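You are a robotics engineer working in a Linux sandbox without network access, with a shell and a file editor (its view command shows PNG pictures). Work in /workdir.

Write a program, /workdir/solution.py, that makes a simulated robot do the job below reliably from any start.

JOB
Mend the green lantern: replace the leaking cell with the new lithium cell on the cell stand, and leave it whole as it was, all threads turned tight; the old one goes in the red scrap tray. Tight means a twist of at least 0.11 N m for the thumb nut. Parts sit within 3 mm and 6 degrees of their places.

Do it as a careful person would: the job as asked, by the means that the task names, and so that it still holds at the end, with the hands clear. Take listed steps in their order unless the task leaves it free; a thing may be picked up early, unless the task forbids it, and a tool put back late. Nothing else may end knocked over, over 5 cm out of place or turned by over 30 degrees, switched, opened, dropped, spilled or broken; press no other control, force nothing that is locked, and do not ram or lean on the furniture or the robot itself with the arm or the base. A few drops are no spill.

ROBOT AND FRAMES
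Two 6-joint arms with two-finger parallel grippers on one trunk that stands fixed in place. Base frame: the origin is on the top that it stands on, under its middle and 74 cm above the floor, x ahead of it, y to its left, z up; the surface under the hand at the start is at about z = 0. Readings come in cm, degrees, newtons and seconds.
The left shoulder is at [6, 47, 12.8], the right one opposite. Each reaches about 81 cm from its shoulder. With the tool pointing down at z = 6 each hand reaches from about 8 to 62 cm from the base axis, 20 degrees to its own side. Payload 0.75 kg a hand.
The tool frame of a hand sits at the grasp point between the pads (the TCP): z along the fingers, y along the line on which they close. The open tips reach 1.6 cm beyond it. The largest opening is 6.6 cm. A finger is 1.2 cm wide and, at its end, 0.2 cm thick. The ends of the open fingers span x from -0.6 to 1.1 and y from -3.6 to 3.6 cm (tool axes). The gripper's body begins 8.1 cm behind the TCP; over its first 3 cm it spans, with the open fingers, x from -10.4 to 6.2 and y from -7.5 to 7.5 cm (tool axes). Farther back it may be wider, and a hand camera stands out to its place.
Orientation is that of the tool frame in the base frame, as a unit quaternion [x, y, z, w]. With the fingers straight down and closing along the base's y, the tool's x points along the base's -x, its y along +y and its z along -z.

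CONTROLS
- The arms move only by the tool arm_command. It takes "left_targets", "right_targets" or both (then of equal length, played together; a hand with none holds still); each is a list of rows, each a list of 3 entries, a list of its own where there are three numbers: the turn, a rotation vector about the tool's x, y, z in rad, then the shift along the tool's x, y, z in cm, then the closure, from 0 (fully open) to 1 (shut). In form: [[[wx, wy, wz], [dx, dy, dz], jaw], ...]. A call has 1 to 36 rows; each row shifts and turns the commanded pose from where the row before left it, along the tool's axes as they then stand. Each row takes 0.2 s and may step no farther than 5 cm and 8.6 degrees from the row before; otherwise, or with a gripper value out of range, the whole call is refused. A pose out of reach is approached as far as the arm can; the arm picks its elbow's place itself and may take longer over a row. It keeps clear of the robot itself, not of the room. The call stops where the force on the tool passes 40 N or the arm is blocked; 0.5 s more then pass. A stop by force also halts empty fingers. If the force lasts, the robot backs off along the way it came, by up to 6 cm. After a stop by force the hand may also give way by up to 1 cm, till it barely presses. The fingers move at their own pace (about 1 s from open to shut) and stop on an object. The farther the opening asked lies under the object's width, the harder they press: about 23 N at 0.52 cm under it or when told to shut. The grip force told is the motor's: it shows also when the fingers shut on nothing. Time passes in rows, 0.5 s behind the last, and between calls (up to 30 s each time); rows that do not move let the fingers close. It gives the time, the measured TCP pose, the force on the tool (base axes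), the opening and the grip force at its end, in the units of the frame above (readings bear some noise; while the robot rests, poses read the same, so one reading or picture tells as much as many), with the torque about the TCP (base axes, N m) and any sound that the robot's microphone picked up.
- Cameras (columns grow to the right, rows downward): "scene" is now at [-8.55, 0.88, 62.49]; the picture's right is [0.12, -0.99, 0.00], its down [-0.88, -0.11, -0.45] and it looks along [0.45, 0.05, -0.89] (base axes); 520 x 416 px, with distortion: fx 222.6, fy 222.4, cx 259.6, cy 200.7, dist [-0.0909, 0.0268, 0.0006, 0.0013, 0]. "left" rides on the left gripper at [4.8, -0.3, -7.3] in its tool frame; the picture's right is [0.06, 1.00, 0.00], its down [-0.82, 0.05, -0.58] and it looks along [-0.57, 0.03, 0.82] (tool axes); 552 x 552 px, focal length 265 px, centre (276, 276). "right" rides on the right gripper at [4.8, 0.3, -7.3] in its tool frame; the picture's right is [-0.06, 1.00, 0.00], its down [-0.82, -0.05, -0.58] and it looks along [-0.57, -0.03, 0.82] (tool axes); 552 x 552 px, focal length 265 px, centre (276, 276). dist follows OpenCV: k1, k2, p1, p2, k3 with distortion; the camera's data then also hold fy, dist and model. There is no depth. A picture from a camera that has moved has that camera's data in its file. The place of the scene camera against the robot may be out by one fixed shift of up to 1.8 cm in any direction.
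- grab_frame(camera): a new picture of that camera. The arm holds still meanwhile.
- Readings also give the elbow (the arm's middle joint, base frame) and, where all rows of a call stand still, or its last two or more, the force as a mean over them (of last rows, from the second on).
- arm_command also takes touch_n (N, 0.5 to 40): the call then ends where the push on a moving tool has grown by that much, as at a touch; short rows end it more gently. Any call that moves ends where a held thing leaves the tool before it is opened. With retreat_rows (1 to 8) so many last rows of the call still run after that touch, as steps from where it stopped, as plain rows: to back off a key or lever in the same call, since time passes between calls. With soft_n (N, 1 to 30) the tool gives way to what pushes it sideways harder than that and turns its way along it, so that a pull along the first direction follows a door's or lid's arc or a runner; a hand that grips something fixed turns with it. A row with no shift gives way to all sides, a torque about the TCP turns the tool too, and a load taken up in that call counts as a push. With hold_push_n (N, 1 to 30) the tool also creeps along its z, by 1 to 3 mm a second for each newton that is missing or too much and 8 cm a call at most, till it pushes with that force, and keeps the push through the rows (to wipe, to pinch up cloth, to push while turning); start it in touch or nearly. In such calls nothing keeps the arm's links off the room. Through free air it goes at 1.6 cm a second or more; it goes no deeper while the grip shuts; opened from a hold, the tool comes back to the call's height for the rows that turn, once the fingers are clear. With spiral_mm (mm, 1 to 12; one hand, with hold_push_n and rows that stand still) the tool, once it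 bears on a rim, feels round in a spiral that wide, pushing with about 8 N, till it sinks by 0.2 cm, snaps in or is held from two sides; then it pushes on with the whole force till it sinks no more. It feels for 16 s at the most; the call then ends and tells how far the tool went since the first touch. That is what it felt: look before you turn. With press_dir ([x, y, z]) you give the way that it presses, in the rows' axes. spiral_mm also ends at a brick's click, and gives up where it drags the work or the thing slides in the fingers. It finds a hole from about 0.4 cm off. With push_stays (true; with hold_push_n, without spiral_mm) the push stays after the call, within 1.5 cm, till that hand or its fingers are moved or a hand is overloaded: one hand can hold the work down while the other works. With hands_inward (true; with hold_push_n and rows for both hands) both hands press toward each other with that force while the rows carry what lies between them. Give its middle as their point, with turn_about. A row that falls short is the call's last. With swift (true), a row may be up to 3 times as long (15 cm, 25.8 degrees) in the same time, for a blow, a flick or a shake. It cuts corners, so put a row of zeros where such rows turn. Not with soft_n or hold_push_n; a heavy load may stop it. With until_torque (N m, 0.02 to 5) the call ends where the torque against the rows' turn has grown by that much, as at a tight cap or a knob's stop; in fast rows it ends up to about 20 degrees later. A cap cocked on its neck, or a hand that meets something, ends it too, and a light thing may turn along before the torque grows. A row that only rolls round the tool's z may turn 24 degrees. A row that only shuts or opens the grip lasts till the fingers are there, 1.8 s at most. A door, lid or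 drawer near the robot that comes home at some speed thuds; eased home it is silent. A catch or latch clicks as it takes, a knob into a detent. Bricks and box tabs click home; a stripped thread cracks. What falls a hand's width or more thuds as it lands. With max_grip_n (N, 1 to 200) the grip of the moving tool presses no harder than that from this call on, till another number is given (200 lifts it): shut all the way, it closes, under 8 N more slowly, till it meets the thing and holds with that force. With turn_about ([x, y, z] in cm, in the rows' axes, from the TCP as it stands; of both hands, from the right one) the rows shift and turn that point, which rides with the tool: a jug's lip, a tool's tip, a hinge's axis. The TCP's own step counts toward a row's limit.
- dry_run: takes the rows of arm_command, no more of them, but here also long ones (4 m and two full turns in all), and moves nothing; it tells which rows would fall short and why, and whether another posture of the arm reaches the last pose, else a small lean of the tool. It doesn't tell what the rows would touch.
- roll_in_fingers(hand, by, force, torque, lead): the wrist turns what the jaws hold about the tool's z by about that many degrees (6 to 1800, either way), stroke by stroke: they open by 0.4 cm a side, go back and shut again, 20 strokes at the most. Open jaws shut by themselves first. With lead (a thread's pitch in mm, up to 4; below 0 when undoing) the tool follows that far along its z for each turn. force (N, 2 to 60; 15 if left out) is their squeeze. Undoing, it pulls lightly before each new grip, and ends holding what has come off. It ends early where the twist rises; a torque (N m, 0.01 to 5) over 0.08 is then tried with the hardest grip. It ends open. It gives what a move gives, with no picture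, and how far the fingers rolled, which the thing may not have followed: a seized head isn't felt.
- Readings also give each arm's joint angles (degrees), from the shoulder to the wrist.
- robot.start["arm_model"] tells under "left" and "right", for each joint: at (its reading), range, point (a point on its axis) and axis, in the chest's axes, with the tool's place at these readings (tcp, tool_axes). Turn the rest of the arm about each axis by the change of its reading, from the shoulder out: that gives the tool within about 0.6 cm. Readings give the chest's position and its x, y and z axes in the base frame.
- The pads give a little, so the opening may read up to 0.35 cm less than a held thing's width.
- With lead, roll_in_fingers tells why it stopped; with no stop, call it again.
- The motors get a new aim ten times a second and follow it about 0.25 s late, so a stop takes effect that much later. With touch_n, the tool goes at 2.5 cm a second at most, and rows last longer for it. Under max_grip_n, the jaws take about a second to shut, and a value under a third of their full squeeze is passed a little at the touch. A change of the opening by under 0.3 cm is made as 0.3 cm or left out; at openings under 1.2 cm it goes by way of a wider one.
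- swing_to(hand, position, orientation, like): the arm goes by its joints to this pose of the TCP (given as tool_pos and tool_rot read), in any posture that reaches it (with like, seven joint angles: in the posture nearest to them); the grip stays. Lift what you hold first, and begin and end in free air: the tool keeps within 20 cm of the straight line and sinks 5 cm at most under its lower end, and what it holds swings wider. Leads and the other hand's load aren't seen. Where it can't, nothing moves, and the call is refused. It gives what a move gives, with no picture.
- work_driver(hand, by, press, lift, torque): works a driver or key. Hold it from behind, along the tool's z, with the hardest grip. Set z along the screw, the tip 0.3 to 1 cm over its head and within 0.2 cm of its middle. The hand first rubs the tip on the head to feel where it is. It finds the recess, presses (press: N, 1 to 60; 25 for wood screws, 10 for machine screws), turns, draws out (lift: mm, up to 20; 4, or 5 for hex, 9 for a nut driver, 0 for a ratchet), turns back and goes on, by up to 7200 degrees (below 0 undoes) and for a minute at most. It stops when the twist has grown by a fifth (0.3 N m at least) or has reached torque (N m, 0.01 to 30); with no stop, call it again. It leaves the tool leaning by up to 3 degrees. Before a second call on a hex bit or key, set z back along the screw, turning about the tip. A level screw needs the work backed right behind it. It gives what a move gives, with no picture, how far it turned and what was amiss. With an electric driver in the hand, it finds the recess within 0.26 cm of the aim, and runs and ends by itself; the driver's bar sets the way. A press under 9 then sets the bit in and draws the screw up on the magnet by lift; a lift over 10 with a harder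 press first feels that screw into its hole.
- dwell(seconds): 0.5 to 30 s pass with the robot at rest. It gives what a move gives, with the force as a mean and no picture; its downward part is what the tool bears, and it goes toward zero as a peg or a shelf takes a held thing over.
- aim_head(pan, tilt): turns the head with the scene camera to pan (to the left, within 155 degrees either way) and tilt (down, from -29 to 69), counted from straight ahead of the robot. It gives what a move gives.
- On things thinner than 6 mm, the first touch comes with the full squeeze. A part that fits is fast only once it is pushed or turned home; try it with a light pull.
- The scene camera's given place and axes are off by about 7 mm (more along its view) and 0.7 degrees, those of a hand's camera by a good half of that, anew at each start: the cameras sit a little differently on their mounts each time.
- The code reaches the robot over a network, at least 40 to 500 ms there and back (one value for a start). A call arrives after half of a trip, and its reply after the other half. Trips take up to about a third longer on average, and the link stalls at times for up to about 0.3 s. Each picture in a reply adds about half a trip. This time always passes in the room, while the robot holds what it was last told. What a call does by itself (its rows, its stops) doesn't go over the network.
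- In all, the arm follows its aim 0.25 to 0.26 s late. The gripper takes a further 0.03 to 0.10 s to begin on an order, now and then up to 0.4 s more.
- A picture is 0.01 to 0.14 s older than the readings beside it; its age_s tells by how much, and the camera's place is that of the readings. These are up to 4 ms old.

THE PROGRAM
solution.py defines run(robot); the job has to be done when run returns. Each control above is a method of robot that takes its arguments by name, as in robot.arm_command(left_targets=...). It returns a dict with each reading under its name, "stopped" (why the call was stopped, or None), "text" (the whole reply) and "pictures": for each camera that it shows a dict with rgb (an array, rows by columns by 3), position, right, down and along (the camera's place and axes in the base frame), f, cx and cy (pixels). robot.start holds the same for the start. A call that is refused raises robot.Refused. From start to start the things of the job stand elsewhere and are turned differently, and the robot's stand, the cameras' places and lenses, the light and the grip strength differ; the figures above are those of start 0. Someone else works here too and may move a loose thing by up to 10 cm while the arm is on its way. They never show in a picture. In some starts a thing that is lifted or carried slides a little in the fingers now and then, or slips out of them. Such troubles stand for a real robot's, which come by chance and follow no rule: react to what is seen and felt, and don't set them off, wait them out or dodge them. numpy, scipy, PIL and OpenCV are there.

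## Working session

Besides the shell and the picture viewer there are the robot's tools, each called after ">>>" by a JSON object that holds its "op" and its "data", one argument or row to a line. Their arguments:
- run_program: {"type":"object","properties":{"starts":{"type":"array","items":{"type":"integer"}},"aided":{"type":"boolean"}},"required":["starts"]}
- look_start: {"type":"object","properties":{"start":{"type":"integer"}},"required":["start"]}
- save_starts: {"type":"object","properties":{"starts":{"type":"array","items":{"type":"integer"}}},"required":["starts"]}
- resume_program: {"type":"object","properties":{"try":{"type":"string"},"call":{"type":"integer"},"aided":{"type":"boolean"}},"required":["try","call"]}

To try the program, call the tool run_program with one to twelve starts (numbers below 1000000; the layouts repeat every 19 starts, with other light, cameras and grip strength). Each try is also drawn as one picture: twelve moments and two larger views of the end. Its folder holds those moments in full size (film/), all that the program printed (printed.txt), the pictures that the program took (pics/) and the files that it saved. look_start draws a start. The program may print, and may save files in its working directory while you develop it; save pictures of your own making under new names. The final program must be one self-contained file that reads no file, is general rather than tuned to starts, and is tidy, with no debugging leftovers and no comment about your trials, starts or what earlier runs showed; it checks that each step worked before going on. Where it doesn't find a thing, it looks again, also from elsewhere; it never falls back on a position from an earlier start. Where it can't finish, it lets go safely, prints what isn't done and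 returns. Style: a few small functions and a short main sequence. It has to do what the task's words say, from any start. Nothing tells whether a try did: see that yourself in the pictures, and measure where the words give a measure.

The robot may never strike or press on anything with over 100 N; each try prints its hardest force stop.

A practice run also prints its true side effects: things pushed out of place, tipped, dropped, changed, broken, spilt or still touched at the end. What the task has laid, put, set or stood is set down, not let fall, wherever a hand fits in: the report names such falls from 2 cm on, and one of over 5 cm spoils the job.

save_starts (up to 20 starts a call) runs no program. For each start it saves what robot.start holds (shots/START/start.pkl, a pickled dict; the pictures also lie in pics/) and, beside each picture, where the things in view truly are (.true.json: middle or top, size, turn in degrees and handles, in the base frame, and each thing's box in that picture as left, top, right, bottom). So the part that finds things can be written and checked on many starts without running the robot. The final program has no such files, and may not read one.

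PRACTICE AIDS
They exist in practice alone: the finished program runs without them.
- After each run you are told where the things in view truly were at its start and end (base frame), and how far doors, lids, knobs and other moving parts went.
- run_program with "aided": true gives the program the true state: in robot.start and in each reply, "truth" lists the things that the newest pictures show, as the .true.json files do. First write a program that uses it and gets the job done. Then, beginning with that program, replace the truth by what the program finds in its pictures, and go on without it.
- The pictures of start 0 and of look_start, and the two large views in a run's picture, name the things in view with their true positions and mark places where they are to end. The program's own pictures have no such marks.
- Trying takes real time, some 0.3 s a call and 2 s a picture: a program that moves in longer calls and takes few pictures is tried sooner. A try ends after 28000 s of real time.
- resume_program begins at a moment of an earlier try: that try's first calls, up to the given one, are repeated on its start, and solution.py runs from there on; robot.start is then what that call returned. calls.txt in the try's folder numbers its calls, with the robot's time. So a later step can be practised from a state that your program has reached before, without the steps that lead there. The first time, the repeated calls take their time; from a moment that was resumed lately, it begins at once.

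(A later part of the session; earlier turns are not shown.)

```bash
cd /workdir && ls dev && wc -l dev/p?.py && cat dev/mk.sh && cat dev/p1.py
```

```text
L.sh
arm1.py
dims.py
e1.py
e10.py
e11.py
e2.py
e3.py
e4.py
e5.py
e6.py
e7.py
e8.py
e9.py
ed.py
fingercal.pkl
fingercal.py
holds.py
hook.py
kin0.py
lg.sh
lib0.py
mk.sh
mont.py
mv.py
nuts.py
p1.py
p2.py
p3.py
p4.py
p5.py
parts.py
pecks.py
plot.py
show.py
sum.py
t1.py
t10.py
t11.py
t12.py
t13.py
t2.py
t20.py
t3.pkl
t3.py
t30.py
t31.py
t32.py
t4.py
t40.py
t41.py
t42.py
t5.py
t6.py
t7.py
t8.py
t9.py
twists.py
view.py
vis0.py
widths.py
x1.py
x_drop.py
x_drop_cells.py
x_head.py
x_mix.py
x_probe.py
  169 dev/p1.py
  177 dev/p2.py
  264 dev/p3.py
  307 dev/p4.py
  553 dev/p5.py
 1470 total
#!/bin/bash
# usage: mk.sh [run step] [extra.py]; builds the development solution
cd /workdir
R=None; [ -n "$2" ] && R="('$1', $2)"
{ cat dev/p1.py dev/p2.py dev/p3.py dev/p4.py dev/p5.py; [ -n "$3" ] && cat $3; echo "RESUME = $R"; cat dev/hook.py; } > solution.py
python3 -m py_compile solution.py
[ -n "$2" ] && python3 -c "import pickle; print('resume at call', pickle.load(open('runs/$1/state$2.pkl','rb'))['calls'])"
true
"""Swaps the leaking cell of the lantern.

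The thumb nut comes off, the cover is lifted off the rod with all that stands on it, the cells
are changed, and all goes back in reverse. Things are found by colour, then measured by fitting
their edges in the hand cameras' pictures. Lengths are in cm; poses are 4 x 4 matrices.
"""
from collections import namedtuple
from contextlib import contextmanager, suppress
from functools import cached_property
from itertools import product

import cv2
import numpy as np
from numpy.linalg import inv, norm
from scipy.linalg import block_diag
from scipy.spatial.transform import Rotation


class Trouble(Exception):
    """A step has not worked."""


# ---------------------------------------------------------------- poses

def frame(position=(0, 0, 0), axes=np.eye(3)):
    T = np.eye(4)
    T[:3, :3], T[:3, 3] = axes, position
    return T


def turn(axis, degrees):
    return Rotation.from_euler(axis, degrees, degrees=True).as_matrix()


def upright(position, yaw=0.0):
    return frame(position, turn('z', yaw))


def pointing(position, yaw, pitch=0.0):
    """A tool pose with the fingers down, or pitched forward, and the camera behind them."""
    return frame(position, turn('z', yaw) @ turn('y', -pitch) @ np.diag([-1.0, 1.0, -1.0]))


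def nudge(x):
    return frame(x[:3], Rotation.from_rotvec(x[3:]).as_matrix())


def twist(T):
    return np.r_[T[:3, 3], Rotation.from_matrix(T[:3, :3]).as_rotvec()]


def apply(T, points):
    return np.asarray(points, float) @ T[:3, :3].T + T[:3, 3]


def up(T, rise):
    return frame([0, 0, rise]) @ T


def heading(T):
    return np.degrees(np.arctan2(-T[0, 1], T[1, 1]))


def lean(T):
    return np.degrees(np.arccos(np.clip(T[2, 2], -1, 1)))


def apart(A, B):
    return norm(A[:2, 3] - B[:2, 3])


def wrap(angle, period=360):
    return (angle + period / 2) % period - period / 2


def unit(v):
    return v / (norm(v, axis=-1, keepdims=True) + 1e-12)


# ---------------------------------------------------------------- shapes

# An upright prism with half sizes hx, hy and corner radius r. A mouth is just the rim of a hole;
# the flanks of a glossy solid mirror what is round them, and count for less; a rounded one has no
# sharp edge within its outline.
Solid = namedtuple('Solid', 'hx hy r z0 z1 x mouth glossy rounded', defaults=(0.0, False, False, False))


def drum(diameter, z0, z1, **kind):
    return Solid(diameter / 2, diameter / 2, diameter / 2, z0, z1, **kind)


def mouth(diameter, z):
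    return drum(diameter, z, z, mouth=True)


def shifted(shape, z, x=0.0):
    return [s._replace(z0=s.z0 + z, z1=s.z1 + z, x=s.x + x) for s in shape]


COVER_SEAT, NUT_SEAT, CELL_SEAT = 4.2, 14.0, 0.5
SOCKET_X, SOCKET_TOP, ROD_TOP = 2.12, 4.8, 15.2
THREAD, PITCH = 0.6, 0.1
NUT = [drum(3.0, 0, 1.6), mouth(0.66, 1.6)]
OLD_CELL = [drum(1.77, 0, 6.45, glossy=True), mouth(0.76, 6.6)]
NEW_CELL = [drum(1.8, 0, 4.85, glossy=True), drum(1.72, 4.85, 6.45, glossy=True)]
CELL_GRIP = 5.7
LYING_CELL = [Solid(3.23, 0.89, 0.15, 0.9, 0.9, 3.23 - CELL_GRIP, mouth=True, glossy=True)]     # its top toward x
COVER = [Solid(4.2, 2.8, 0.4, 0, 3.4)]
DISC, DISC_REST = [drum(4.5, 0, 1.0), mouth(0.7, 1.0)], 3.4
TOWER, TOWER_REST = [drum(2.2, 0, 3.3), mouth(0.7, 3.3)], 4.4
GLOBE, GLOBE_REST = [drum(5.4, 0, 5.0), mouth(4.65, 5.0)], 3.4
HOOD, HOOD_REST = [drum(5.8, 0.6, 2.0), mouth(0.72, 2.0)], 7.8
STACK = COVER + shifted(DISC[:1], DISC_REST) + shifted(TOWER[:1], TOWER_REST) + shifted(HOOD, HOOD_REST)
BASE = [Solid(4.2, 2.8, 0.35, 0, COVER_SEAT), Solid(3.82, 2.42, 0.33, COVER_SEAT, SOCKET_TOP),
        drum(0.56, SOCKET_TOP, ROD_TOP)]
TRAY, TRAY_FLOOR = [Solid(7.45, 5.45, 1.0, 0, 2.78, rounded=True)], 0.4


def rim(solid, step):
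    """Points round a solid's cross-section, and their outward normals."""
    a, b = solid.hx - solid.r, solid.hy - solid.r
    corners = np.array([[a, b], [-a, b], [-a, -b], [a, -b]])
    centres, angles = [], []
    for k, corner in enumerate(corners):
        side = corners[(k + 1) % 4] - corner
        n, m = max(4, int(solid.r * np.pi / 2 / step)), int(norm(side) / step)
        centres += [corner] * n + [corner + side * (i + 0.5) / m for i in range(m)]
        angles += list(k + (np.arange(n) + 0.5) / n) + [k + 1] * m
    angles = np.array(angles) * np.pi / 2
    normals = np.c_[np.cos(angles), np.sin(angles)]
    return np.array(centres) + solid.r * normals + [solid.x, 0], normals


def contour(shape, eye, step):
    """Points and tangents of a shape's rims, and of its flanks as an eye sees them."""
    points, tangents = [], []
    for solid in shape:
        p, n = rim(solid, step)
        facing = ((eye[:2] - p) * n).sum(1)
        for z in {solid.z0, solid.z1}:
            sharp = (facing < 0) | (not solid.rounded or z == solid.z0)
            points.append(np.c_[p, np.full(len(p), z)][sharp])
            tangents.append(np.c_[-n[:, 1], n[:, 0], np.zeros(len(p))][sharp])
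        z = np.arange(solid.z0 + step / 2, solid.z1, step * (5 if solid.glossy else 1))
        for i in np.flatnonzero(facing * np.roll(facing, -1) < 0):
            pair = [i, (i + 1) % len(p)]
            share = np.abs(facing[pair[::-1]]) / np.abs(facing[pair]).sum()
            flank = share @ (p - solid.r * n)[pair] + solid.r * unit(share @ n[pair])
            points.append(np.c_[np.tile(flank, (len(z), 1)), z])
            tangents.append(np.tile([0, 0, 1.0], (len(z), 1)))
    return np.vstack(points), np.vstack(tangents)


def hidden(points, eye, shape, grow):
    """Which points a slightly grown or shrunk shape hides from an eye."""
    behind = np.zeros(len(points), bool)
    rays = eye - points + 1e-9
    for s in shape:
        if s.mouth:
            continue
        a = (np.array([s.x - s.hx, -s.hy, s.z0]) - grow - points) / rays
        b = (np.array([s.x + s.hx, s.hy, s.z1]) + grow - points) / rays
        enter, leave = np.minimum(a, b).max(1).clip(0, 1), np.maximum(a, b).min(1).clip(0, 1)
        t = enter[:, None] + np.outer(leave - enter, np.linspace(0, 1, 9))
        out = np.abs(points[:, None, :2] + t[..., None] * rays[:, None, :2] - [s.x, 0]) - [s.hx - s.r, s.hy - s.r]
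        behind |= (leave > enter) & (norm(out.clip(0), axis=2).min(1) < s.r + grow)
    return behind
```

```bash
cd /workdir && cat dev/p2.py dev/p3.py
```

```text
# ---------------------------------------------------------------- pictures

# Corners of a finger in the tool frame, y counted from its inner face.
FINGER_EDGE = np.array([[1.602, 1.819, -2.13], [0.896, 0.163, 1.47], [0.896, 0.008, 1.47],
                        [-0.088, 0.008, 1.47], [-1.929, 0.516, -3.63]])
FINGER_MASK = np.array([[1.6, 1.82, -2], [0.9, 0.16, 1.6], [0.9, 0, 1.6], [-0.09, 0, 1.6],
                        [-2.9, 0.6, -6.2], [-2.9, 0.6, -9], [2, 9, -9], [3, 4.95, -5]])
GRID = 0.5
TABLE = np.stack(np.meshgrid(np.arange(5, 56, GRID), np.arange(-50, 50, GRID), [0], indexing='ij'), -1)[:, :, 0]

Fit = namedtuple('Fit', 'pose quality information')
Spot = namedtuple('Spot', 'merit share place yaw')


def distances(place):
    return norm((TABLE - place)[..., :2], axis=2)


class View:
    """A picture without distortion, and the pose of the camera that took it."""

    def __init__(self, picture, pose):
        self.rgb, self.f, self.pose = picture['rgb'], picture['f'], pose
        self.centre = np.array([picture['cx'], picture['cy']]) - 0.5
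        if 'dist' in picture:
            K = np.array([[self.f, 0, self.centre[0]], [0, self.f, self.centre[1]], [0, 0, 1]])
            self.rgb = cv2.undistort(self.rgb, K, np.array(picture['dist'], float))
        self.tone = cv2.GaussianBlur(np.log(self.rgb.astype(np.float32) + 20), (0, 0), 0.7)
        self.gx, self.gy = (cv2.Sobel(self.tone, -1, i, 1 - i, ksize=1) / 2 for i in (1, 0))
        self.clear = np.pad(np.ones(np.array(self.rgb.shape[:2]) - 6, np.uint8), 3)

    def blank(self, corners):
        outline = [self.pixels(corners).round().astype(np.int32)]
        cv2.fillPoly(self.clear, outline, 0)
        cv2.polylines(self.clear, outline, True, 0, 5)

    def pixels(self, points):
        p = apply(inv(self.pose), points)
        return p[..., :2] / p[..., 2:].clip(0.5) * self.f + self.centre

    def sample(self, image, pixels):
        i = np.round(pixels).astype(int).clip(0, np.array(self.clear.shape[::-1]) - 1)
        return image[i[..., 1], i[..., 0]]

    def across(self, pixels, normals, offsets):
        """Colour gradients across and along edges, at some offsets to their sides."""
        at = (pixels[:, None] + offsets[:, None] * normals[:, None]).astype(np.float32)
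        gx, gy = (cv2.remap(g, at, None, cv2.INTER_CUBIC) for g in (self.gx, self.gy))
        nx, ny = normals[:, None, :1], normals[:, None, 1:]
        return gx * nx + gy * ny, gx * ny - gy * nx, self.sample(self.clear, at)

    @cached_property
    def edge_maps(self):
        """Blurred edge strength at half size, for each of eight directions."""
        maps = []
        for a in np.arange(8) * np.pi / 8:
            across = norm(self.gx * np.cos(a) + self.gy * np.sin(a), axis=2)
            along = norm(self.gx * np.sin(a) - self.gy * np.cos(a), axis=2)
            strength = np.tanh((across - 1.5 * along).clip(0) / 0.08).astype(np.float32) * self.clear
            maps.append(cv2.GaussianBlur(cv2.dilate(strength, np.ones((3, 3))), (0, 0), 1.2)[::2, ::2])
        return np.array(maps)

    @cached_property
    def colours(self):
        """Masks of the colours that matter, judged against the table's own."""
        at = self.pixels(TABLE[10:80:2, 40:160:2])
        seen = self.sample(self.tone, at)[self.sample(self.clear, at) > 0]
        if len(seen) < 50:
            seen = self.tone[self.clear > 0]
        tint = np.median(seen - seen[:, 1:2], axis=0)
        r, g, b = np.moveaxis(self.tone - tint - np.median(seen[:, 1]), 2, 0)
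        masks = dict(green=(g - r > 0.3) & (g - b > 0.05) & (g < -0.25), blue=(b - r > 0.25) & (b - g > 0.08),
                     red=(r - g > 0.6) & (g - b < 0.3), brown=(r - b > 0.2) & (g < -0.4),
                     dark=(g < -0.8) & (abs(r - g) < 0.25), grey=(b - r > 0.045) & (b - r < 0.3),
                     tan=(r - b > 0.2) & (r - g < 0.6), table=(abs(r - g) < 0.08) & (abs(g - b) < 0.1) & (g > -0.7))
        masks['other'] = ~(masks['green'] | masks['blue'] | masks['red'] | masks['dark'])
        masks['plain'] = ~(masks['blue'] | masks['tan'])
        return {name: mask & (self.clear > 0) for name, mask in masks.items()}

    def share(self, marks, places, yaw=None):
        """How many of a thing's colour marks show, were it to stand at some places, facing the camera or some way."""
        toward = unit((self.pose[:3, 3] - places) * [1, 1, 0]) if yaw is None else turn('z', yaw)[:, 0]
        beside = np.cross([0, 0, 1], toward)
        return np.mean([self.sample(self.colours[colour], self.pixels(places + a * toward + b * beside + [0, 0, z]))
                        for colour, a, b, z in marks], axis=0)

    def spot(self, marks, doubt, yaw=None):
        """Where on the table a thing's colour marks fit best, less some doubt."""
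        score = self.share(marks, TABLE, yaw)
        smooth = cv2.GaussianBlur(score, (0, 0), 1) - doubt
        peak = TABLE.reshape(-1, 3)[smooth.argmax()]
        top = (distances(peak) < 4) & (smooth > smooth.max() - 0.03)
        return Spot(smooth.max(), score[top].max(), TABLE[top].mean(0), yaw)

    def edges(self, shape, pose, others, step=0.2):
        """Points and tangents of the edges of a shape that neither it nor other shapes hide."""
        eye = (inv(pose) @ self.pose)[:3, 3]
        points, tangents = contour(shape, eye, step)
        keep = ~hidden(points, eye, shape, -0.02)
        for other, at in others:
            keep &= ~hidden(apply(inv(at) @ pose, points), (inv(at) @ self.pose)[:3, 3], other, 0.03)
        return points[keep], tangents[keep]

    def trace(self, points, tangents, pose):
        pixels = self.pixels(apply(pose, points))
        along = unit(self.pixels(apply(pose, points + 0.01 * tangents)) - pixels)
        return pixels, np.c_[-along[:, 1], along[:, 0]]

    def slide(self, shape, guess, others, sigma, reach, tries):
        """Scored poses: variations of a guess, each slid across the picture to its best match."""
        points, tangents = self.edges(shape, guess, others, 0.4 if shape[0].hx > 2 else 0.2)
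        if len(points) < 10:
            return []
        h, eye, middle = reach // 2, self.pose[:3, 3], frame(points.mean(0))
        padded = np.pad(self.edge_maps, ((0, 0), (2 * h + 1,) * 2, (2 * h + 1,) * 2))
        windows = np.lib.stride_tricks.sliding_window_view(padded, (2 * h + 1,) * 2, (1, 2))
        aim, random, found = (guess @ middle)[:3, 3], np.random.default_rng(0), []
        for k in range(tries):
            pose = guess @ middle @ nudge(random.normal(size=6) * sigma * 0.6 * (k > 0))
            pose[:3, 3] = eye + unit(aim - eye) * norm(pose[:3, 3] - eye)
            pixels, normals = self.trace(points, tangents, pose @ inv(middle))
            way = np.round(np.arctan2(normals[:, 1], normals[:, 0]) / np.pi * 8).astype(int) % 8
            i = (np.round(pixels / 2).astype(int) + h + 1).clip(0, np.array(windows.shape[2:0:-1]) - 1)
            score = windows[way, i[:, 1], i[:, 0]].mean(0)
            shift = 2 * (np.array(np.unravel_index(score.argmax(), score.shape))[::-1] - h)
            ray = self.pose[:3, :3] @ np.r_[(self.pixels(aim) + shift - self.centre) / self.f, 1]
            swing = Rotation.align_vectors([unit(ray)], [unit(aim - eye)])[0].as_matrix()
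            found.append((score.max(), frame(eye, swing) @ frame(-eye) @ pose @ inv(middle), guess))
        return found

    def fit(self, shape, pose, guess, sigma, others):
        """Draws a pose onto the nearest edges, held near a guess by its standard deviations."""
        prior = np.diag(np.asarray(sigma, float) ** -2)
        for reach in (6, 4, 3, 2, 1.5, 1.5):
            points, tangents = self.edges(shape, pose, others)
            pixels, normals = self.trace(points, tangents, pose)
            keep = self.sample(self.clear, pixels) > 0
            if keep.sum() < 20:
                return Fit(pose, 0.0, prior)
            points, pixels, normals = points[keep], pixels[keep], normals[keep]
            offsets = np.arange(-reach, reach + 0.01, 0.25)
            across, along, clear = self.across(pixels, normals, offsets)
            miss, slope = crest((norm(across, axis=2) - 0.7 * norm(along, axis=2)).clip(0) * clear, offsets, 0.06)
            strength = np.tanh(slope / 0.04) ** 2
            J = np.stack([((self.pixels(apply(pose @ nudge(e), points)) - pixels) * normals).sum(1) / 1e-4
                          for e in 1e-4 * np.eye(6)], 1)
            step, information = robust_step(J, miss, strength, reach, prior, twist(inv(guess) @ pose))
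            pose = pose @ nudge(step)
        return Fit(pose, np.mean(strength * (abs(miss - J @ step) < 0.8)), information)

    def find(self, shape, guesses, sigma, others=(), reach=12, tries=12):
        """The best fit of a shape within some pixels of one of the guessed poses."""
        starts = [s for guess in guesses for s in self.slide(shape, guess, others, np.array(sigma), reach, tries)]
        starts.sort(key=lambda start: -start[0])
        fits = [self.fit(shape, pose, guess, sigma, others) for _, pose, guess in starts[:2 + reach // 15]]
        return max(fits, key=lambda fit: fit.quality, default=Fit(guesses[0], 0.0, None))


def crest(profiles, offsets, strong):
    """The place and height of each profile's best peak: a strong one, near the middle."""
    a, b, c = profiles[:, :-2], profiles[:, 1:-1], profiles[:, 2:]
    height = b * ((b >= c) & (b > a)).astype(float)
    place = offsets[1:-1] + (0.125 * (a - c) / np.minimum(a - 2 * b + c, -1e-9)).clip(-0.25, 0.25)
    best = (np.tanh(height / strong) * np.exp(-0.5 * (offsets[1:-1] / offsets[-1]) ** 2)).argmax(1)
    return place[np.arange(len(best)), best], height[np.arange(len(best)), best]


def robust_step(J, miss, strength, reach, prior, offset):
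    """A least-squares step that plays down stray edges."""
    step = np.zeros(6)
    for scale in reach / np.array([2, 3, 4, 4]):
        weight = strength / (1 + ((J @ step - miss) / scale) ** 2) / max(1.0, scale) ** 2
        information = J.T @ (J * weight[:, None]) + prior
        step = np.linalg.solve(information, J.T @ (weight * miss) - prior @ offset)
    return step, information


# ---------------------------------------------------------------- arms

JOINTS = [0, 1, 3, 4, 5, 6]
REST = np.radians([60, 20, 70, 0, 90, 0])
PLAY = np.radians([0.12, 0.4, 0.35, 0.12, 0.2, 0.15])       # dead band of each joint
PLAY_PER_CM = np.radians([0, 0.013, 0, 0, 0, 0])            # its growth with the arm's lever
SAG_PER_CM = np.radians([0, -0.02, 0, 0, 0, 0])
WIDEST, CLEAR_Z = 6.6, 16.5


class Arm:
    """One arm: its kinematics with the joints' reading errors, and moves that allow for friction."""

    def __init__(self, robot, side):
        self.robot, self.side = robot, side
        model = robot.start['arm_model'][side]
        chest = frame(robot.start['chest position'], np.transpose(robot.start['chest axes']))
        self.zero, self.limits = np.radians(model['at'])[JOINTS], np.radians(model['range'])[JOINTS]
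        self.pivots = apply(chest, model['point'])[JOINTS]
        self.axes = unit(np.array(model['axis'])[JOINTS] @ chest[:3, :3].T)
        self.home = chest @ frame(model['tcp'], Rotation.from_matrix(np.transpose(model['tool_axes'])).as_matrix())
        self.skews = np.cross(np.eye(3), self.axes[:, None])
        self.sign = 1 if side == 'left' else -1
        self.roll_sign = np.sign(self.axes[5] @ self.home[:3, 2])
        along = unit(np.array([-0.574, 0.035 * self.sign, 0.818]))
        down = unit(np.cross(along, [0.06 * self.sign, 0.998, 0]))
        self.mount = frame([4.8, -0.3 * self.sign, -7.3], np.c_[np.cross(down, along), down, along])
        self.errors = np.zeros(18)      # joint offsets, joint slopes, camera mount
        self.mount_doubt, self.sightings, self.landmarks = None, [], []
        self.load, self.load_width, self.slipped = None, 0.0, False
        self.read(robot.start)
        self.aim, self.aim_doubt = self.q.copy(), 1.0       # the commanded pose cannot be read
        self.play, self.closure = PLAY.copy(), 0.0

    def chain(self, q):
        """The tool pose and its Jacobian at some joint angles."""
        R, t, pivots, axes = np.eye(3), np.zeros(3), [], []
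        for K, axis, pivot, angle in zip(self.skews, self.axes, self.pivots, q - self.zero):
            pivots.append(R @ pivot + t)
            axes.append(R @ axis)
            R = R @ (np.eye(3) + np.sin(angle) * K + (1 - np.cos(angle)) * K @ K)
            t = pivots[-1] - R @ pivot
        T = frame(t, R) @ self.home
        return T, np.c_[np.cross(axes, T[:3, 3] - pivots), axes].T

    def corrected(self, q, errors=None):
        errors = self.errors if errors is None else errors
        return self.chain(q + errors[:6] + errors[6:12] * (q - REST))

    def camera(self, q, errors):
        return self.corrected(q, errors)[0] @ self.mount @ nudge(errors[12:18])

    @property
    def pose(self):
        return self.corrected(self.q)[0]

    @property
    def clear_height(self):
        return CLEAR_Z + max(3.0, self.load.held[2, 3] if self.load else 0)

    def span(self, place):
        return norm(place[..., :2] - self.pivots[0, :2], axis=-1)

    def bearing(self, place):
        return np.degrees(np.arctan2(*(place[:2] - self.pivots[0, :2])[::-1]))

    def solve(self, T, near=None):
        """Joint readings that put the tool at a pose, or None."""
        q = near
        if near is None:
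            q = REST.copy()
            q[0] = np.radians(self.bearing(T[:3, 3] - 20 * T[:3, 2])) * self.axes[0, 2]
            q[5] = twist(inv(self.corrected(q)[0]) @ T)[5] * self.roll_sign
        for _ in range(40):
            at, J = self.corrected(q)
            miss = np.r_[T[:3, 3] - at[:3, 3], at[:3, :3] @ twist(inv(at) @ T)[3:]]
            if np.abs(miss * [1, 1, 1, 20, 20, 20]).max() < 1e-3:
                return wrap(q, 2 * np.pi) if near is None else q
            step = np.linalg.lstsq(J, miss, rcond=1e-6)[0]
            q = q + step / max(1, np.abs(step).max() / 0.3)
        return None

    def reaches(self, T, spare_roll=8):
        q, margin = self.solve(T), np.radians([1, 1, 1, 1, 1, spare_roll])
        return (q is not None and q[2] > 0.3 and q[4] > 0.2
                and np.all((q > self.limits[:, 0] + margin) & (q < self.limits[:, 1] - margin)))

    def within_reach(self, T):
        """The pose, drawn toward the shoulder as far as is needed."""
        inward = unit((self.pivots[0] - T[:3, 3]) * [1, 1, 0])
        for shift in range(30):
            if self.reaches(frame(shift * inward) @ T, spare_roll=1):
                return frame(shift * inward) @ T
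        raise Trouble('a place is out of reach')

    def rolled_to(self, T, degrees):
        """The pose, with the last joint rolled clockwise from the middle of its range by some angle."""
        if not self.reaches(T):
            raise Trouble('a place is out of reach')
        return self.corrected(np.r_[self.solve(T)[:5], np.radians(degrees) * self.roll_sign])[0]

    def read(self, reply):
        q = np.radians(reply[f'{self.side}_joint angles'])[JOINTS]
        T, J = self.chain(q)
        miss = reply[f'{self.side}_tool_pos'] - T[:3, 3]
        self.q = q + J[:3].T @ np.linalg.solve(J[:3] @ J[:3].T + 300 * np.eye(3), miss)
        self.opening, self.stopped = reply[f'{self.side}_grip_width'], reply.get('stopped')
        self.torque = np.array(reply[f'{self.side}_ft_torque'])
        if self.load and (abs(self.opening - self.load_width) > 0.25 or 'left the tool' in (self.stopped or '')):
            self.slipped = True

    def require_hold(self):
        if self.slipped:
            raise Trouble(f'the {self.load.name} has slipped from the fingers')

    def command(self, steps, **options):
        """Plays steps of the tool (shift, then turn) until they end or the robot stops them."""
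        rows = [[list(map(float, step[3:])), list(map(float, step[:3])), self.closure] for step in steps]
        for i in range(0, len(rows), 36):
            self.read(self.robot.arm_command(**{f'{self.side}_targets': rows[i:i + 36]}, **options))
            if self.stopped:
                break
        if self.stopped or 'hold_push_n' in options:
            self.aim, self.aim_doubt = self.q.copy(), 1.0
        self.require_hold()
        if self.stopped and 'until_torque' not in options:
            raise Trouble(f'the {self.side} arm was stopped: {self.stopped}')

    def slack(self, q, way):
        """How far the joints' aims have to lead them, going some way."""
        T, J = self.chain(q)
        lever = np.abs(J[2] - 10 * np.cross(J[3:].T, T[:3, 2])[:, 2])
        return SAG_PER_CM * lever + (self.play + PLAY_PER_CM * lever) * way

    def move(self, T, speed=12.0, free=True):
        """Goes to a pose in a straight line; a free move also teaches the friction model."""
        goal, start = self.solve(T), self.pose[:3, 3]
        if goal is None:
            raise Trouble('a place is out of reach')
        swing = np.degrees(norm(goal - self.q)) / min(25, 4 * speed)
        t = np.linspace(0, 1, int(2.7 + max(norm(T[:3, 3] - start) / speed, swing) / 0.2))
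        t, path = t * t * (3 - 2 * t), [self.q]
        for share in t[1:]:
            between = self.q + share * (goal - self.q)
            q = self.solve(frame(start + share * (T[:3, 3] - start), self.corrected(between)[0][:3, :3]), between)
            path.append(between if q is None else q)
        way = np.clip(np.diff(path, axis=0) / np.diff(t)[:, None] / np.radians(0.06), -1, 1)
        aims = [q + self.slack(q, w) for q, w in zip(path, np.r_[way[:1], way])]
        aims += [aims[-1], aims[-1], goal + self.slack(goal, 0)]
        poses = [self.chain(q)[0] for q in [self.aim] + aims]
        steps = [twist(inv(a) @ b) for a, b in zip(poses, poses[1:])]
        parts = [int(max(norm(step[:3]) / 4.9, norm(step[3:]) / 0.148)) + 1 for step in steps]
        self.aim = aims[-1]
        self.command([step / n for step, n in zip(steps, parts) for _ in range(n)])
        if free:
            miss = np.clip((goal - self.q) * np.abs(way[-1]), -0.03, 0.03)
            self.aim = self.aim - (0.4 + 0.5 * self.aim_doubt) * miss
            self.play = np.clip(self.play + 0.1 * (1 - self.aim_doubt) * miss * way[-1], 0, 2 * PLAY)
            self.aim_doubt /= 3

    def settle(self, T, tolerance=0.1, speed=5.0):
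        """Repeats a move until the tool rests within a tolerance of the pose."""
        for tries in range(8):
            self.move(T, speed)
            miss = T[:3, 3] - self.pose[:3, 3]
            if norm(miss * [1, 1, 0.5]) < tolerance:
                return
            if tries and max(norm(miss[:2]), -miss[2]) > 0.55:
                self.aim_doubt = 1.0
                raise Trouble(f'something is in the way of the {self.side} hand')

    def hoist(self, T, speed=3.0):
        """Goes up or down; with a load of loose parts in stages, so that a slip is noticed at once."""
        rise = T[2, 3] - self.pose[2, 3]
        stages = int(abs(rise) / 1.5) + 1 if self.load and self.load.loose else 1
        for left in reversed(range(stages)):
            self.move(up(T, -rise * left / stages), speed)

    def travel(self, T):
        """Goes to a pose by way of a height at which the hand and its load clear everything."""
        here, goal, climb = self.pose, self.solve(T), 3.0 if self.load else 6.0
        if goal is None or apart(here, T) > 1.5 or abs(goal - self.q)[5] > 0.2 or lean(inv(here) @ T) > 10:
            for end, go, speed in ((here, self.hoist, climb), (T, self.move, 8.0)):
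                if end[2, 3] < self.clear_height - 0.5:
                    go(self.within_reach(up(end, self.clear_height - end[2, 3])), speed)
        self.hoist(T, climb) if T[2, 3] < self.clear_height - 0.5 else self.move(T, 8.0)

    def roll(self, degrees, step=22.0, **options):
        """Turns the tool about its own axis, clockwise seen from behind."""
        n = int(abs(degrees) / step) + 1
        self.aim[5] += np.radians(degrees) * self.roll_sign
        self.command([np.r_[np.zeros(5), np.radians(degrees) / n]] * n, **options)

    def grip(self, opening):
        self.closure = float(np.clip(1 - opening / WIDEST, 0, 1))
        self.command([np.zeros(6)])

    def look(self, mask=True):
        self.read(self.robot.dwell(seconds=0.5))
        picture = self.robot.grab_frame(camera=self.side)['pictures'][self.side]
        view = View(picture, self.camera(self.q, self.errors))
        for side in (1, -1) if mask else ():
            view.blank(apply(self.pose, (FINGER_MASK + [0, self.opening / 2, 0]) * [1, side, 1]))
        return view

    def stow(self):
        """Takes the hand up and out of the scene camera's way."""
        self.travel(pointing(self.pivots[0] * [1, 1, 0] + [26, 0, 25], -20 * self.sign))

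    def align_camera(self):
        """Finds how the camera sits on the hand from the outline of the fingers."""
        shots = []
        for opening in (2.6, WIDEST):
            self.grip(opening)
            shots.append((self.look(mask=False), *finger_outline(self.opening)))
        prior, x = np.diag(np.r_[[0.35] * 3, [0.007] * 3] ** -2.0), np.zeros(6)
        for reach in (35, 20, 10, 4, 2, 2):
            rows = []
            for view, points, tangents in shots:
                tool = view.pose @ inv(nudge(x)) @ inv(self.mount)
                pixels, normals = view.trace(points, tangents, tool)
                offsets = np.arange(-reach, reach + 0.01, 0.25)
                miss, slope = crest(view.across(pixels, normals, offsets)[0].mean(2), offsets, 0.5)
                J = [((view.pixels(apply(view.pose @ inv(self.mount @ nudge(x + e)), points)) - pixels) * normals).sum(1)
                     for e in 1e-4 * np.eye(6)]
                rows.append(np.c_[np.transpose(J) / 1e-4, miss, slope > 0.15])
            rows = np.vstack(rows)
            step, information = robust_step(rows[:, :6], rows[:, 6], rows[:, 7], reach, prior, x)
            x = x + step
        self.mount, self.mount_doubt = self.mount @ nudge(x), inv(information)

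    def learn(self, fit):
        """Adds a sighting of the newest landmark, solves for the arm's errors and gives its pose."""
        doubt = 4 * inv(fit.information) + np.diag([0.03, 0.03, 0.03, 0.001, 0.001, 0.002]) ** 2
        self.sightings.append((self.q, inv(fit.pose) @ self.camera(self.q, self.errors),
                               np.linalg.cholesky(inv(doubt)).T, len(self.landmarks) - 1))

        def misses(x):
            marks = [upright([a, b, 0], yaw) for a, b, yaw in x[18:].reshape(-1, 3)]
            return np.concatenate([weight @ twist(seen @ inv(self.camera(q, x)) @ marks[k])
                                   for q, seen, weight, k in self.sightings])

        prior = inv(block_diag(np.diag(np.radians([1, 0.35, 0.35, 4, 3, 5] + [0.35] * 6) ** 2), self.mount_doubt,
                               np.diag([5.0, 5.0, 30.0] * len(self.landmarks)) ** 2))
        x, expected = np.r_[self.errors, np.ravel(self.landmarks)], np.r_[np.zeros(18), np.ravel(self.landmarks)]
        for _ in range(3):
            miss = misses(x)
            J = np.transpose([(misses(x + e) - miss) / 1e-5 for e in 1e-5 * np.eye(len(x))])
            x = x - np.linalg.solve(J.T @ J + prior, J.T @ miss + prior @ (x - expected))
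        self.errors, self.landmarks = x[:18], list(x[18:].reshape(-1, 3))
        return upright([x[-3], x[-2], 0], x[-1])


def finger_outline(opening):
    """Points and tangents on the edges that both fingers show against the table."""
    points, tangents = [], []
    for side in (1, -1):
        corners = (FINGER_EDGE + [0, opening / 2, 0]) * [1, side, 1]
        for i, first, last, n in ((0, 0.25, 0.95, 16), (2, 0.15, 0.85, 8), (3, 0.03, 0.95, 24)):
            points.append(corners[i] + np.outer(np.linspace(first, last, n), corners[i + 1] - corners[i]))
            tangents.append(np.tile(side * unit(corners[i + 1] - corners[i]), (n, 1)))
    return np.vstack(points), np.vstack(tangents)
```

```bash
cd /workdir && cat dev/p4.py
```

```text
# ---------------------------------------------------------------- things on the table

def ring(colour, radius, z, n=8):
    return [(colour, radius * np.cos(a), radius * np.sin(a), z) for a in np.arange(n) * 2 * np.pi / n]


def pairs(colour, toward, beside, z):
    return [(colour, toward, beside, z), (colour, toward, -beside, z)]


def bar(colour, first, last):
    """Marks of a stretch of a lying cell."""
    inside = [(colour, a, 0, 1.5) for a in np.linspace(first + 0.5, last - 0.5, 8)]
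    beside = sum((pairs('plain', a, 1.8, 1) for a in np.linspace(first + 0.5, last - 0.5, 3)), [])
    return inside + beside + [('plain', first - 1, 0, 1), ('plain', 0.2, 0, 1.5)]


# Colour marks: (colour, cm toward the camera, cm to the side, height).
STACK_MARKS = (pairs('green', 1.5, 1.6, 9.8) + pairs('green', 0, 2.2, 9.8) + pairs('dark', 2.8, 1.5, 0.4)
               + pairs('other', 0, 4.5, 9.8) + [('green', 2.2, 0, 9.8), ('other', -4.5, 0, 9.8)])
LANTERN_MARKS = [(c, a, b, z + COVER_SEAT) for c, a, b, z in STACK_MARKS] + pairs('green', 2.8, 0.8, 0.4)
BASE_MARKS = pairs('green', 2.6, 1.2, 0.5) + pairs('green', 2.6, 1.2, 3) + ring('green', 2.7, 4.2) + ring('other', 6.5, 2, 6)
COVER_MARKS = sum((pairs('dark', 2.8, 1.2, z) for z in (0.4, 1.6, 2.8)), ring('other', 7, 2, 4))
HOOD_MARKS = ring('green', 2.2, 2) + ring('table', 5, 1, 6)
DISC_MARKS = ring('grey', 1.6, 1) + ring('table', 4, 1, 6)
GLOBE_MARKS = ring('grey', 1.5, 2.5) + ring('table', 5.5, 2.5, 6)
TOWER_MARKS = ring('grey', 0.75, 3.3, 6) + pairs('table', 0, 2, 3.3) + pairs('table', -1.7, 1, 3.3)
NUT_MARKS = ring('dark', 0.9, 1.6, 6) + pairs('dark', 1.2, 0.5, 0.6) + ring('other', 2.8, 0.8, 6)
NEW_MARKS = sum((pairs('blue', 0.9, 0.3, z) for z in (0.6, 1.7, 2.8, 3.9)), pairs('other', 0, 1.8, 1.5) + pairs('other', 0, 1.8, 4))
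OLD_MARKS = ring('brown', 0.65, 6.47, 6) + pairs('table', 0, 1.8, 6.4)
TRAY_MARKS = ring('red', 2, 1) + ring('red', 4.5, 1.5) + ring('red', 6.5, 2, 16)

PAD = np.array([0.25, 0, 0.9])      # the middle of the grip in the tool frame
HAND = np.array([[(-10.4, -7.5, -24), (6.2, 7.5, -8.1)], [(3, -2.5, -9), (6.5, 2.5, -6)],
                 [(-3, -7, -8.1), (3, 7, -2)], [(-1.5, -4, -2), (1.6, 4, 1.6)]])
POLE = [drum(7, 0, 45)]
GOOD_FIT, FAIR_FIT, SURE_FIT, WORK_SPAN = 0.5, 0.6, 0.75, 47.5
END_FOR_END = upright([2 * LYING_CELL[0].x, 0, 0], 180)


class Thing:
    """A thing that stands on the table, has a seat (x, z) on the lantern, or is held."""

    pitch, leeway, lying = 0, 1.0, False

    def __init__(self, name, shape, marks, width=0.0, grip=0.0, seat=None, rest=0.0, loose=False):
        self.name, self.shape, self.marks = name, shape, marks
        self.width, self.grip, self.seat = width, grip, seat
        self.opening, self.rest, self.loose = width + 1.5, rest, loose
        self.pose = self.held = self.last_seen = None
        self.misses = []        # where it has been looked for in vain since
        self.berth = seat       # the seat that it may fall into, should it slip from the fingers
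        self.dropped = False    # whether it has slipped since it was last set down
        self.proud = 0.0        # how much higher than its place it was last seen

    @property
    def place(self):
        return self.pose[:3, 3]

    @property
    def top(self):
        return max(s.z1 for s in self.shape)

    @property
    def round(self):
        return self.shape[0].hx == self.shape[0].hy


class Cell(Thing):
    """A cell, which may also lie on its side."""

    pitch = 7           # the lean that keeps the gripper's body off the rod
    leeway = 0.32       # what shows farther off its seat is the empty socket

    def __init__(self, name, shape, marks, lying_marks, seat=None):
        super().__init__(name, shape, marks, 1.8, CELL_GRIP, seat)
        self.forms = {False: (shape, marks, CELL_GRIP), True: (LYING_CELL, lying_marks, 1.15)}

    def lay(self, lying):
        self.lying = lying
        self.shape, self.marks, self.grip = self.forms[lying]


class Bench:
    """What is known of the table, and the ways of looking at it."""

    def __init__(self, robot):
        self.robot = robot
        self.arms = [Arm(robot, 'left'), Arm(robot, 'right')]
        self.lantern = Thing('lantern', BASE, LANTERN_MARKS, 5.8, 13.3)
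        self.nut = Thing('thumb nut', NUT, NUT_MARKS, 3.0, 1.35, (0, NUT_SEAT))
        self.stack = Thing('cover', STACK, STACK_MARKS, 5.6, 2.6, (0, COVER_SEAT), loose=True)
        self.hood = Thing('hood', HOOD, HOOD_MARKS, 5.8, 1.3, rest=HOOD_REST)
        self.globe = Thing('globe', GLOBE, GLOBE_MARKS, 5.4, 4.0, rest=GLOBE_REST)
        self.tower = Thing('diode tower', TOWER, TOWER_MARKS, 2.2, 2.6, rest=TOWER_REST)
        self.disc = Thing('reflector disc', DISC, DISC_MARKS, 4.5, 0.85, rest=DISC_REST)
        self.old = Cell('leaking cell', OLD_CELL, OLD_MARKS, bar('tan', -5.7, -2.5), (SOCKET_X, CELL_SEAT))
        self.kept = Thing('sound cell', NEW_CELL, NEW_MARKS, seat=(-SOCKET_X, CELL_SEAT))
        self.new = Cell('new cell', NEW_CELL, NEW_MARKS, bar('blue', -5.7, -0.9))
        self.tray = Thing('tray', TRAY, TRAY_MARKS)
        self.things = [self.lantern, self.nut, self.stack, self.old, self.kept, self.new, self.tray]
        self.arm = self.home = self.overview = None
        self.scene_shift, self.shaken = np.zeros(3), False

    def parts(self, thing):
        return [thing] + [t for t in self.things if t.seat and thing is self.lantern]

    def outline(self, thing):
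        """A thing's shape, with all that sits on it."""
        return thing.shape + [s for t in self.parts(thing)[1:] for s in shifted(t.shape, t.seat[1], t.seat[0])]

    def others(self, thing):
        for arm in self.arms:
            if arm.load:
                self.note(arm.load, arm.pose @ arm.load.held)
        return [(t.shape, t.pose) for t in self.things if t.pose is not None and t not in self.parts(thing)]

    def note(self, thing, pose, sure=True):
        thing.pose = pose
        if sure:
            thing.last_seen, thing.misses = thing.place, []
        for part in self.parts(thing)[1:]:
            part.pose = pose @ frame([part.seat[0], 0, part.seat[1]])

    def unload(self, arm, seat):
        """Notes that an arm's load now has a seat, or else stands below the hand."""
        thing, at = arm.load, arm.pose @ arm.load.held
        arm.load, arm.slipped, thing.seat, thing.dropped = None, False, seat, arm.slipped
        self.note(thing, upright(at[:3, 3] * [1, 1, 0], heading(at)))
        self.note(self.lantern, self.lantern.pose)

    def detach(self, part):
        """From now on a part that has ridden on the cover is a thing of its own."""
        if part not in self.things:
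            self.things.append(part)
            self.stack.shape = [s for s in self.stack.shape if s not in shifted(part.shape, part.rest)]
            self.stack.marks = COVER_MARKS
            self.note(part, up(self.stack.pose, part.rest))

    def nearest_arm(self, place):
        return min(self.arms, key=lambda arm: arm.span(place))

    def survey(self, pan=0):
        """Takes a picture of the whole table, with the hands out of the way."""
        for arm in self.arms:
            arm.stow()
        self.robot.aim_head(pan=pan, tilt=56)
        picture = self.robot.grab_frame(camera='scene')['pictures']['scene']
        axes = np.transpose([picture['right'], picture['down'], picture['along']])
        self.overview = View(picture, frame(picture['position'] + self.scene_shift, axes))

    def marks(self, thing):
        return BASE_MARKS if thing is self.lantern and not self.stack.seat else thing.marks

    def spot(self, view, thing):
        """A rough pose from the thing's colours, or None."""
        doubt = 1.0 * (distances(0) < 10) + sum(arm.span(TABLE) < 14 for arm in self.arms)
        taken = [t.place for t in self.things if t.last_seen is not None and not t.seat and t not in (thing, self.tray)]
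        doubt += 0.25 * np.any([distances(place) < 3 for place in thing.misses + taken], axis=0)
        if thing.last_seen is not None:
            doubt += 0.02 * (distances(thing.last_seen) - 11).clip(0)
        best = max((view.spot(self.marks(thing), doubt, yaw) for yaw in (range(0, 360, 15) if thing.lying else [None])),
                   key=lambda spot: spot.merit)
        yaw = best.yaw if thing.lying else 0 if thing.pose is None else heading(thing.pose)
        return upright(best.place, yaw) if best.share > 0.7 else None

    def search(self, thing):
        """Looks for a thing all over the table."""
        if thing.pose is not None:
            thing.misses.append(thing.place)
        for pan in (0, 20, -20):
            self.survey(pan)
            pose = self.spot(self.overview, thing)
            if pose is not None:
                return self.note(thing, pose, sure=False)
        raise Trouble(f'the {thing.name} is nowhere to be seen')

    def fit(self, view, thing, guess, tilt=0.005, wide=False):
        yaws = range(-80, 100, 20) if wide and not thing.round else [0]
        rough = 0.15 + 20 * tilt if wide else 0.15
        sigma = [1.5 if wide else 0.4] * 2 + [rough, tilt, tilt, 0.01 if thing.round else 0.15]
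        return view.find(self.outline(thing), [guess @ upright([0, 0, 0], yaw) for yaw in yaws], sigma,
                         self.others(thing), 50 if wide else 14)

    def confirm(self, view, thing, fit):
        """A fit, which counts for nothing unless the thing's colours show there; a fallen cell's tell its top."""
        if thing.lying:
            poses = [fit.pose, fit.pose @ END_FOR_END] if thing.dropped else [fit.pose]
            share, pose = max(((view.share(thing.marks, p[:3, 3], heading(p)), p) for p in poses), key=lambda pair: pair[0])
            return fit._replace(pose=pose, quality=fit.quality * (share > 0.7))
        return fit._replace(quality=fit.quality * (view.share(self.marks(thing), fit.pose[:3, 3]) > 0.45))

    def recognise(self, view, thing, tilt=0.005):
        """The fit of a thing where it was, or else wherever its colours show it."""
        best = self.fit(view, thing, thing.pose, tilt)
        if thing.dropped and view.pose[2, 3] > CLEAR_Z + 6:
            best = self.confirm(view, thing, best)
        for guess, enough, loose in ((thing.pose, SURE_FIT, 0), (thing.pose, FAIR_FIT, 0.02), (None, FAIR_FIT, 0)):
            if best.quality < enough and (guess is not None or (guess := self.spot(view, thing)) is not None):
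                fit = self.confirm(view, thing, self.fit(view, thing, guess, max(tilt, loose), True))
                best = max(best, fit, key=lambda fit: fit.quality)
        return best

    def measure(self, view, thing):
        """Notes the pose of a standing thing; tells whether the picture shows it."""
        if thing.seat and not self.measure(view, self.lantern):
            return False
        fit = self.fit(view, thing, thing.pose) if thing.seat else self.recognise(view, thing)
        if fit.quality < GOOD_FIT or (thing.seat and apart(fit.pose, thing.pose) > thing.leeway):
            return False
        x, y, z = apply(fit.pose, [0, 0, thing.grip])
        self.note(thing, upright([x, y, thing.place[2] if thing.seat or z > thing.grip + 2 else 0], heading(fit.pose)))
        thing.proud = z - thing.grip - thing.place[2]
        return True

    def locate(self, arm, thing, yaw=None):
        """Goes over a thing and measures it; if it is not there, looks from elsewhere."""
        for tries in range(7):
            was = thing.pose
            way = arm.bearing(thing.place) + [0, 40, -40][tries % 3] if yaw is None or tries else yaw
            pitch = np.clip(2 * (arm.span(thing.place) - 52), 0, 25)
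            arm.travel(arm.within_reach(pointing([*thing.place[:2], arm.clear_height], way, pitch)))
            if self.measure(arm.look(), thing):
                if apart(was, thing.pose) < 3:
                    return
            elif tries % 3 == 1:
                self.search(self.lantern if thing.seat else thing)
        raise Trouble(f'the {thing.name} cannot be made out')

    def calibrate(self, arm, thing):
        """Learns the errors of an arm's readings from several views of a standing thing."""
        for other in self.arms:
            other.stow()
        if arm.mount_doubt is None:
            arm.align_camera()
        good = 0
        for side, pitch, back, z in 2 * [(0, 0, 5, 24), (-70, 0, 5, 23), (-70, 25, 6, 20), (-20, -12, 1, 21),
                                         (0, 28, 10, 20), (20, 0, 2, 20), (70, 25, 6, 20), (70, -5, 4, 23)]:
            yaw = arm.bearing(thing.place) + side
            tool = arm.within_reach(pointing(thing.place * [1, 1, 0] + turn('z', yaw) @ [-back, 0, z], yaw, pitch))
            arm.travel(tool)
            fit = self.recognise(arm.look(), thing, 0.06 if len(arm.sightings) < 5 else 0.02)
            if fit.quality < GOOD_FIT:
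                continue
            if not good or (good > 3 and apart(fit.pose, thing.pose) > 1):
                arm.landmarks.append([*fit.pose[:2, 3], heading(fit.pose)])
            self.note(thing, arm.learn(fit))
            good += 1
            if good == 8:
                return
        self.search(thing)
        raise Trouble(f'the {arm.side} hand does not see the {thing.name} well')

    def pinpoint(self, arm, point):
        """Measures the lantern from three sides, to place one of its points exactly."""
        self.locate(arm, self.lantern)
        above, weights, places, yaws = apply(self.lantern.pose, point), [], [], []
        for side in (-100, 0, 100):
            arm.travel(pointing([*above[:2], 19], arm.bearing(above) + side))
            view = arm.look()
            fit = self.fit(view, self.lantern, self.lantern.pose)
            places.append(apply(fit.pose, point))
            if fit.quality < GOOD_FIT or norm(places[-1] - above) > 0.6:
                raise Trouble('the lantern has moved')
            ray = unit(places[-1] - view.pose[:3, 3])
            weights.append(np.eye(3) - 0.9 * np.outer(ray, ray))
            yaws.append(wrap(heading(fit.pose) - heading(self.lantern.pose)))
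        place = np.linalg.solve(sum(weights), sum(w @ p for w, p in zip(weights, places)))
        self.note(self.lantern, upright([*place[:2], point[2]], heading(self.lantern.pose) + np.mean(yaws)) @ frame(-np.array(point)))

    def clutter(self, ignore=None):
        """For each point of the table, how far the nearest thing is."""
        view = self.overview
        free = view.sample(view.colours['table'], view.pixels(TABLE))
        if ignore:
            eye = view.pose[:3, 3] - ignore.place
            free |= hidden(TABLE.reshape(-1, 3) - ignore.place, eye, [drum(13, -1, 7), drum(9, 7, 17)], 0).reshape(free.shape)
        free = cv2.medianBlur(free.astype(np.uint8), 3)
        return GRID * cv2.distanceTransform(np.pad(free, 1), cv2.DIST_L2, 5)[1:-1, 1:-1]

    def free_place(self, thing, near, spans):
        """A clear place for a thing, close to a point and within some arms' spans."""
        self.survey()
        radius = 11 if thing.lying else thing.shape[0].hx + 3.5
        margins = [self.clutter(thing if thing is self.lantern else None) - radius,
                   distances(0) - 16, 42 - TABLE[..., 0]]
        for arm, span in spans:
            margins += [span - arm.span(TABLE), arm.span(TABLE) - 26]
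        for other in self.things:
            if other is not thing and other.pose is not None and not other.seat:
                gap = 14 if other.top > 8 or other.lying else radius + other.shape[0].hy
                margins.append(distances(other.place) - gap)
        score = np.min(margins, axis=0).clip(None, 0) - 0.03 * distances(near)
        return TABLE.reshape(-1, 3)[score.argmax()]

    def roomiest(self, arm, thing, tools):
        """The first of some tool poses that is in reach and leaves room round the hand, or None."""
        points = np.vstack([apply(pose, np.c_[p, np.full(len(p), z)]) for shape, pose in self.others(thing) + [(POLE, np.eye(4))]
                            for s in shape for p in [rim(s, 1.0)[0]] for z in np.arange(s.z1, s.z0 - 0.01, -2)])

        def room(tool):
            p = apply(inv(tool), points)[:, None]
            return min(1.5, np.maximum(HAND[:, 0] - p, p - HAND[:, 1]).max(2).min())

        return max((T for T in tools if arm.reaches(T) and arm.reaches(up(T, 4))), key=room, default=None)
```

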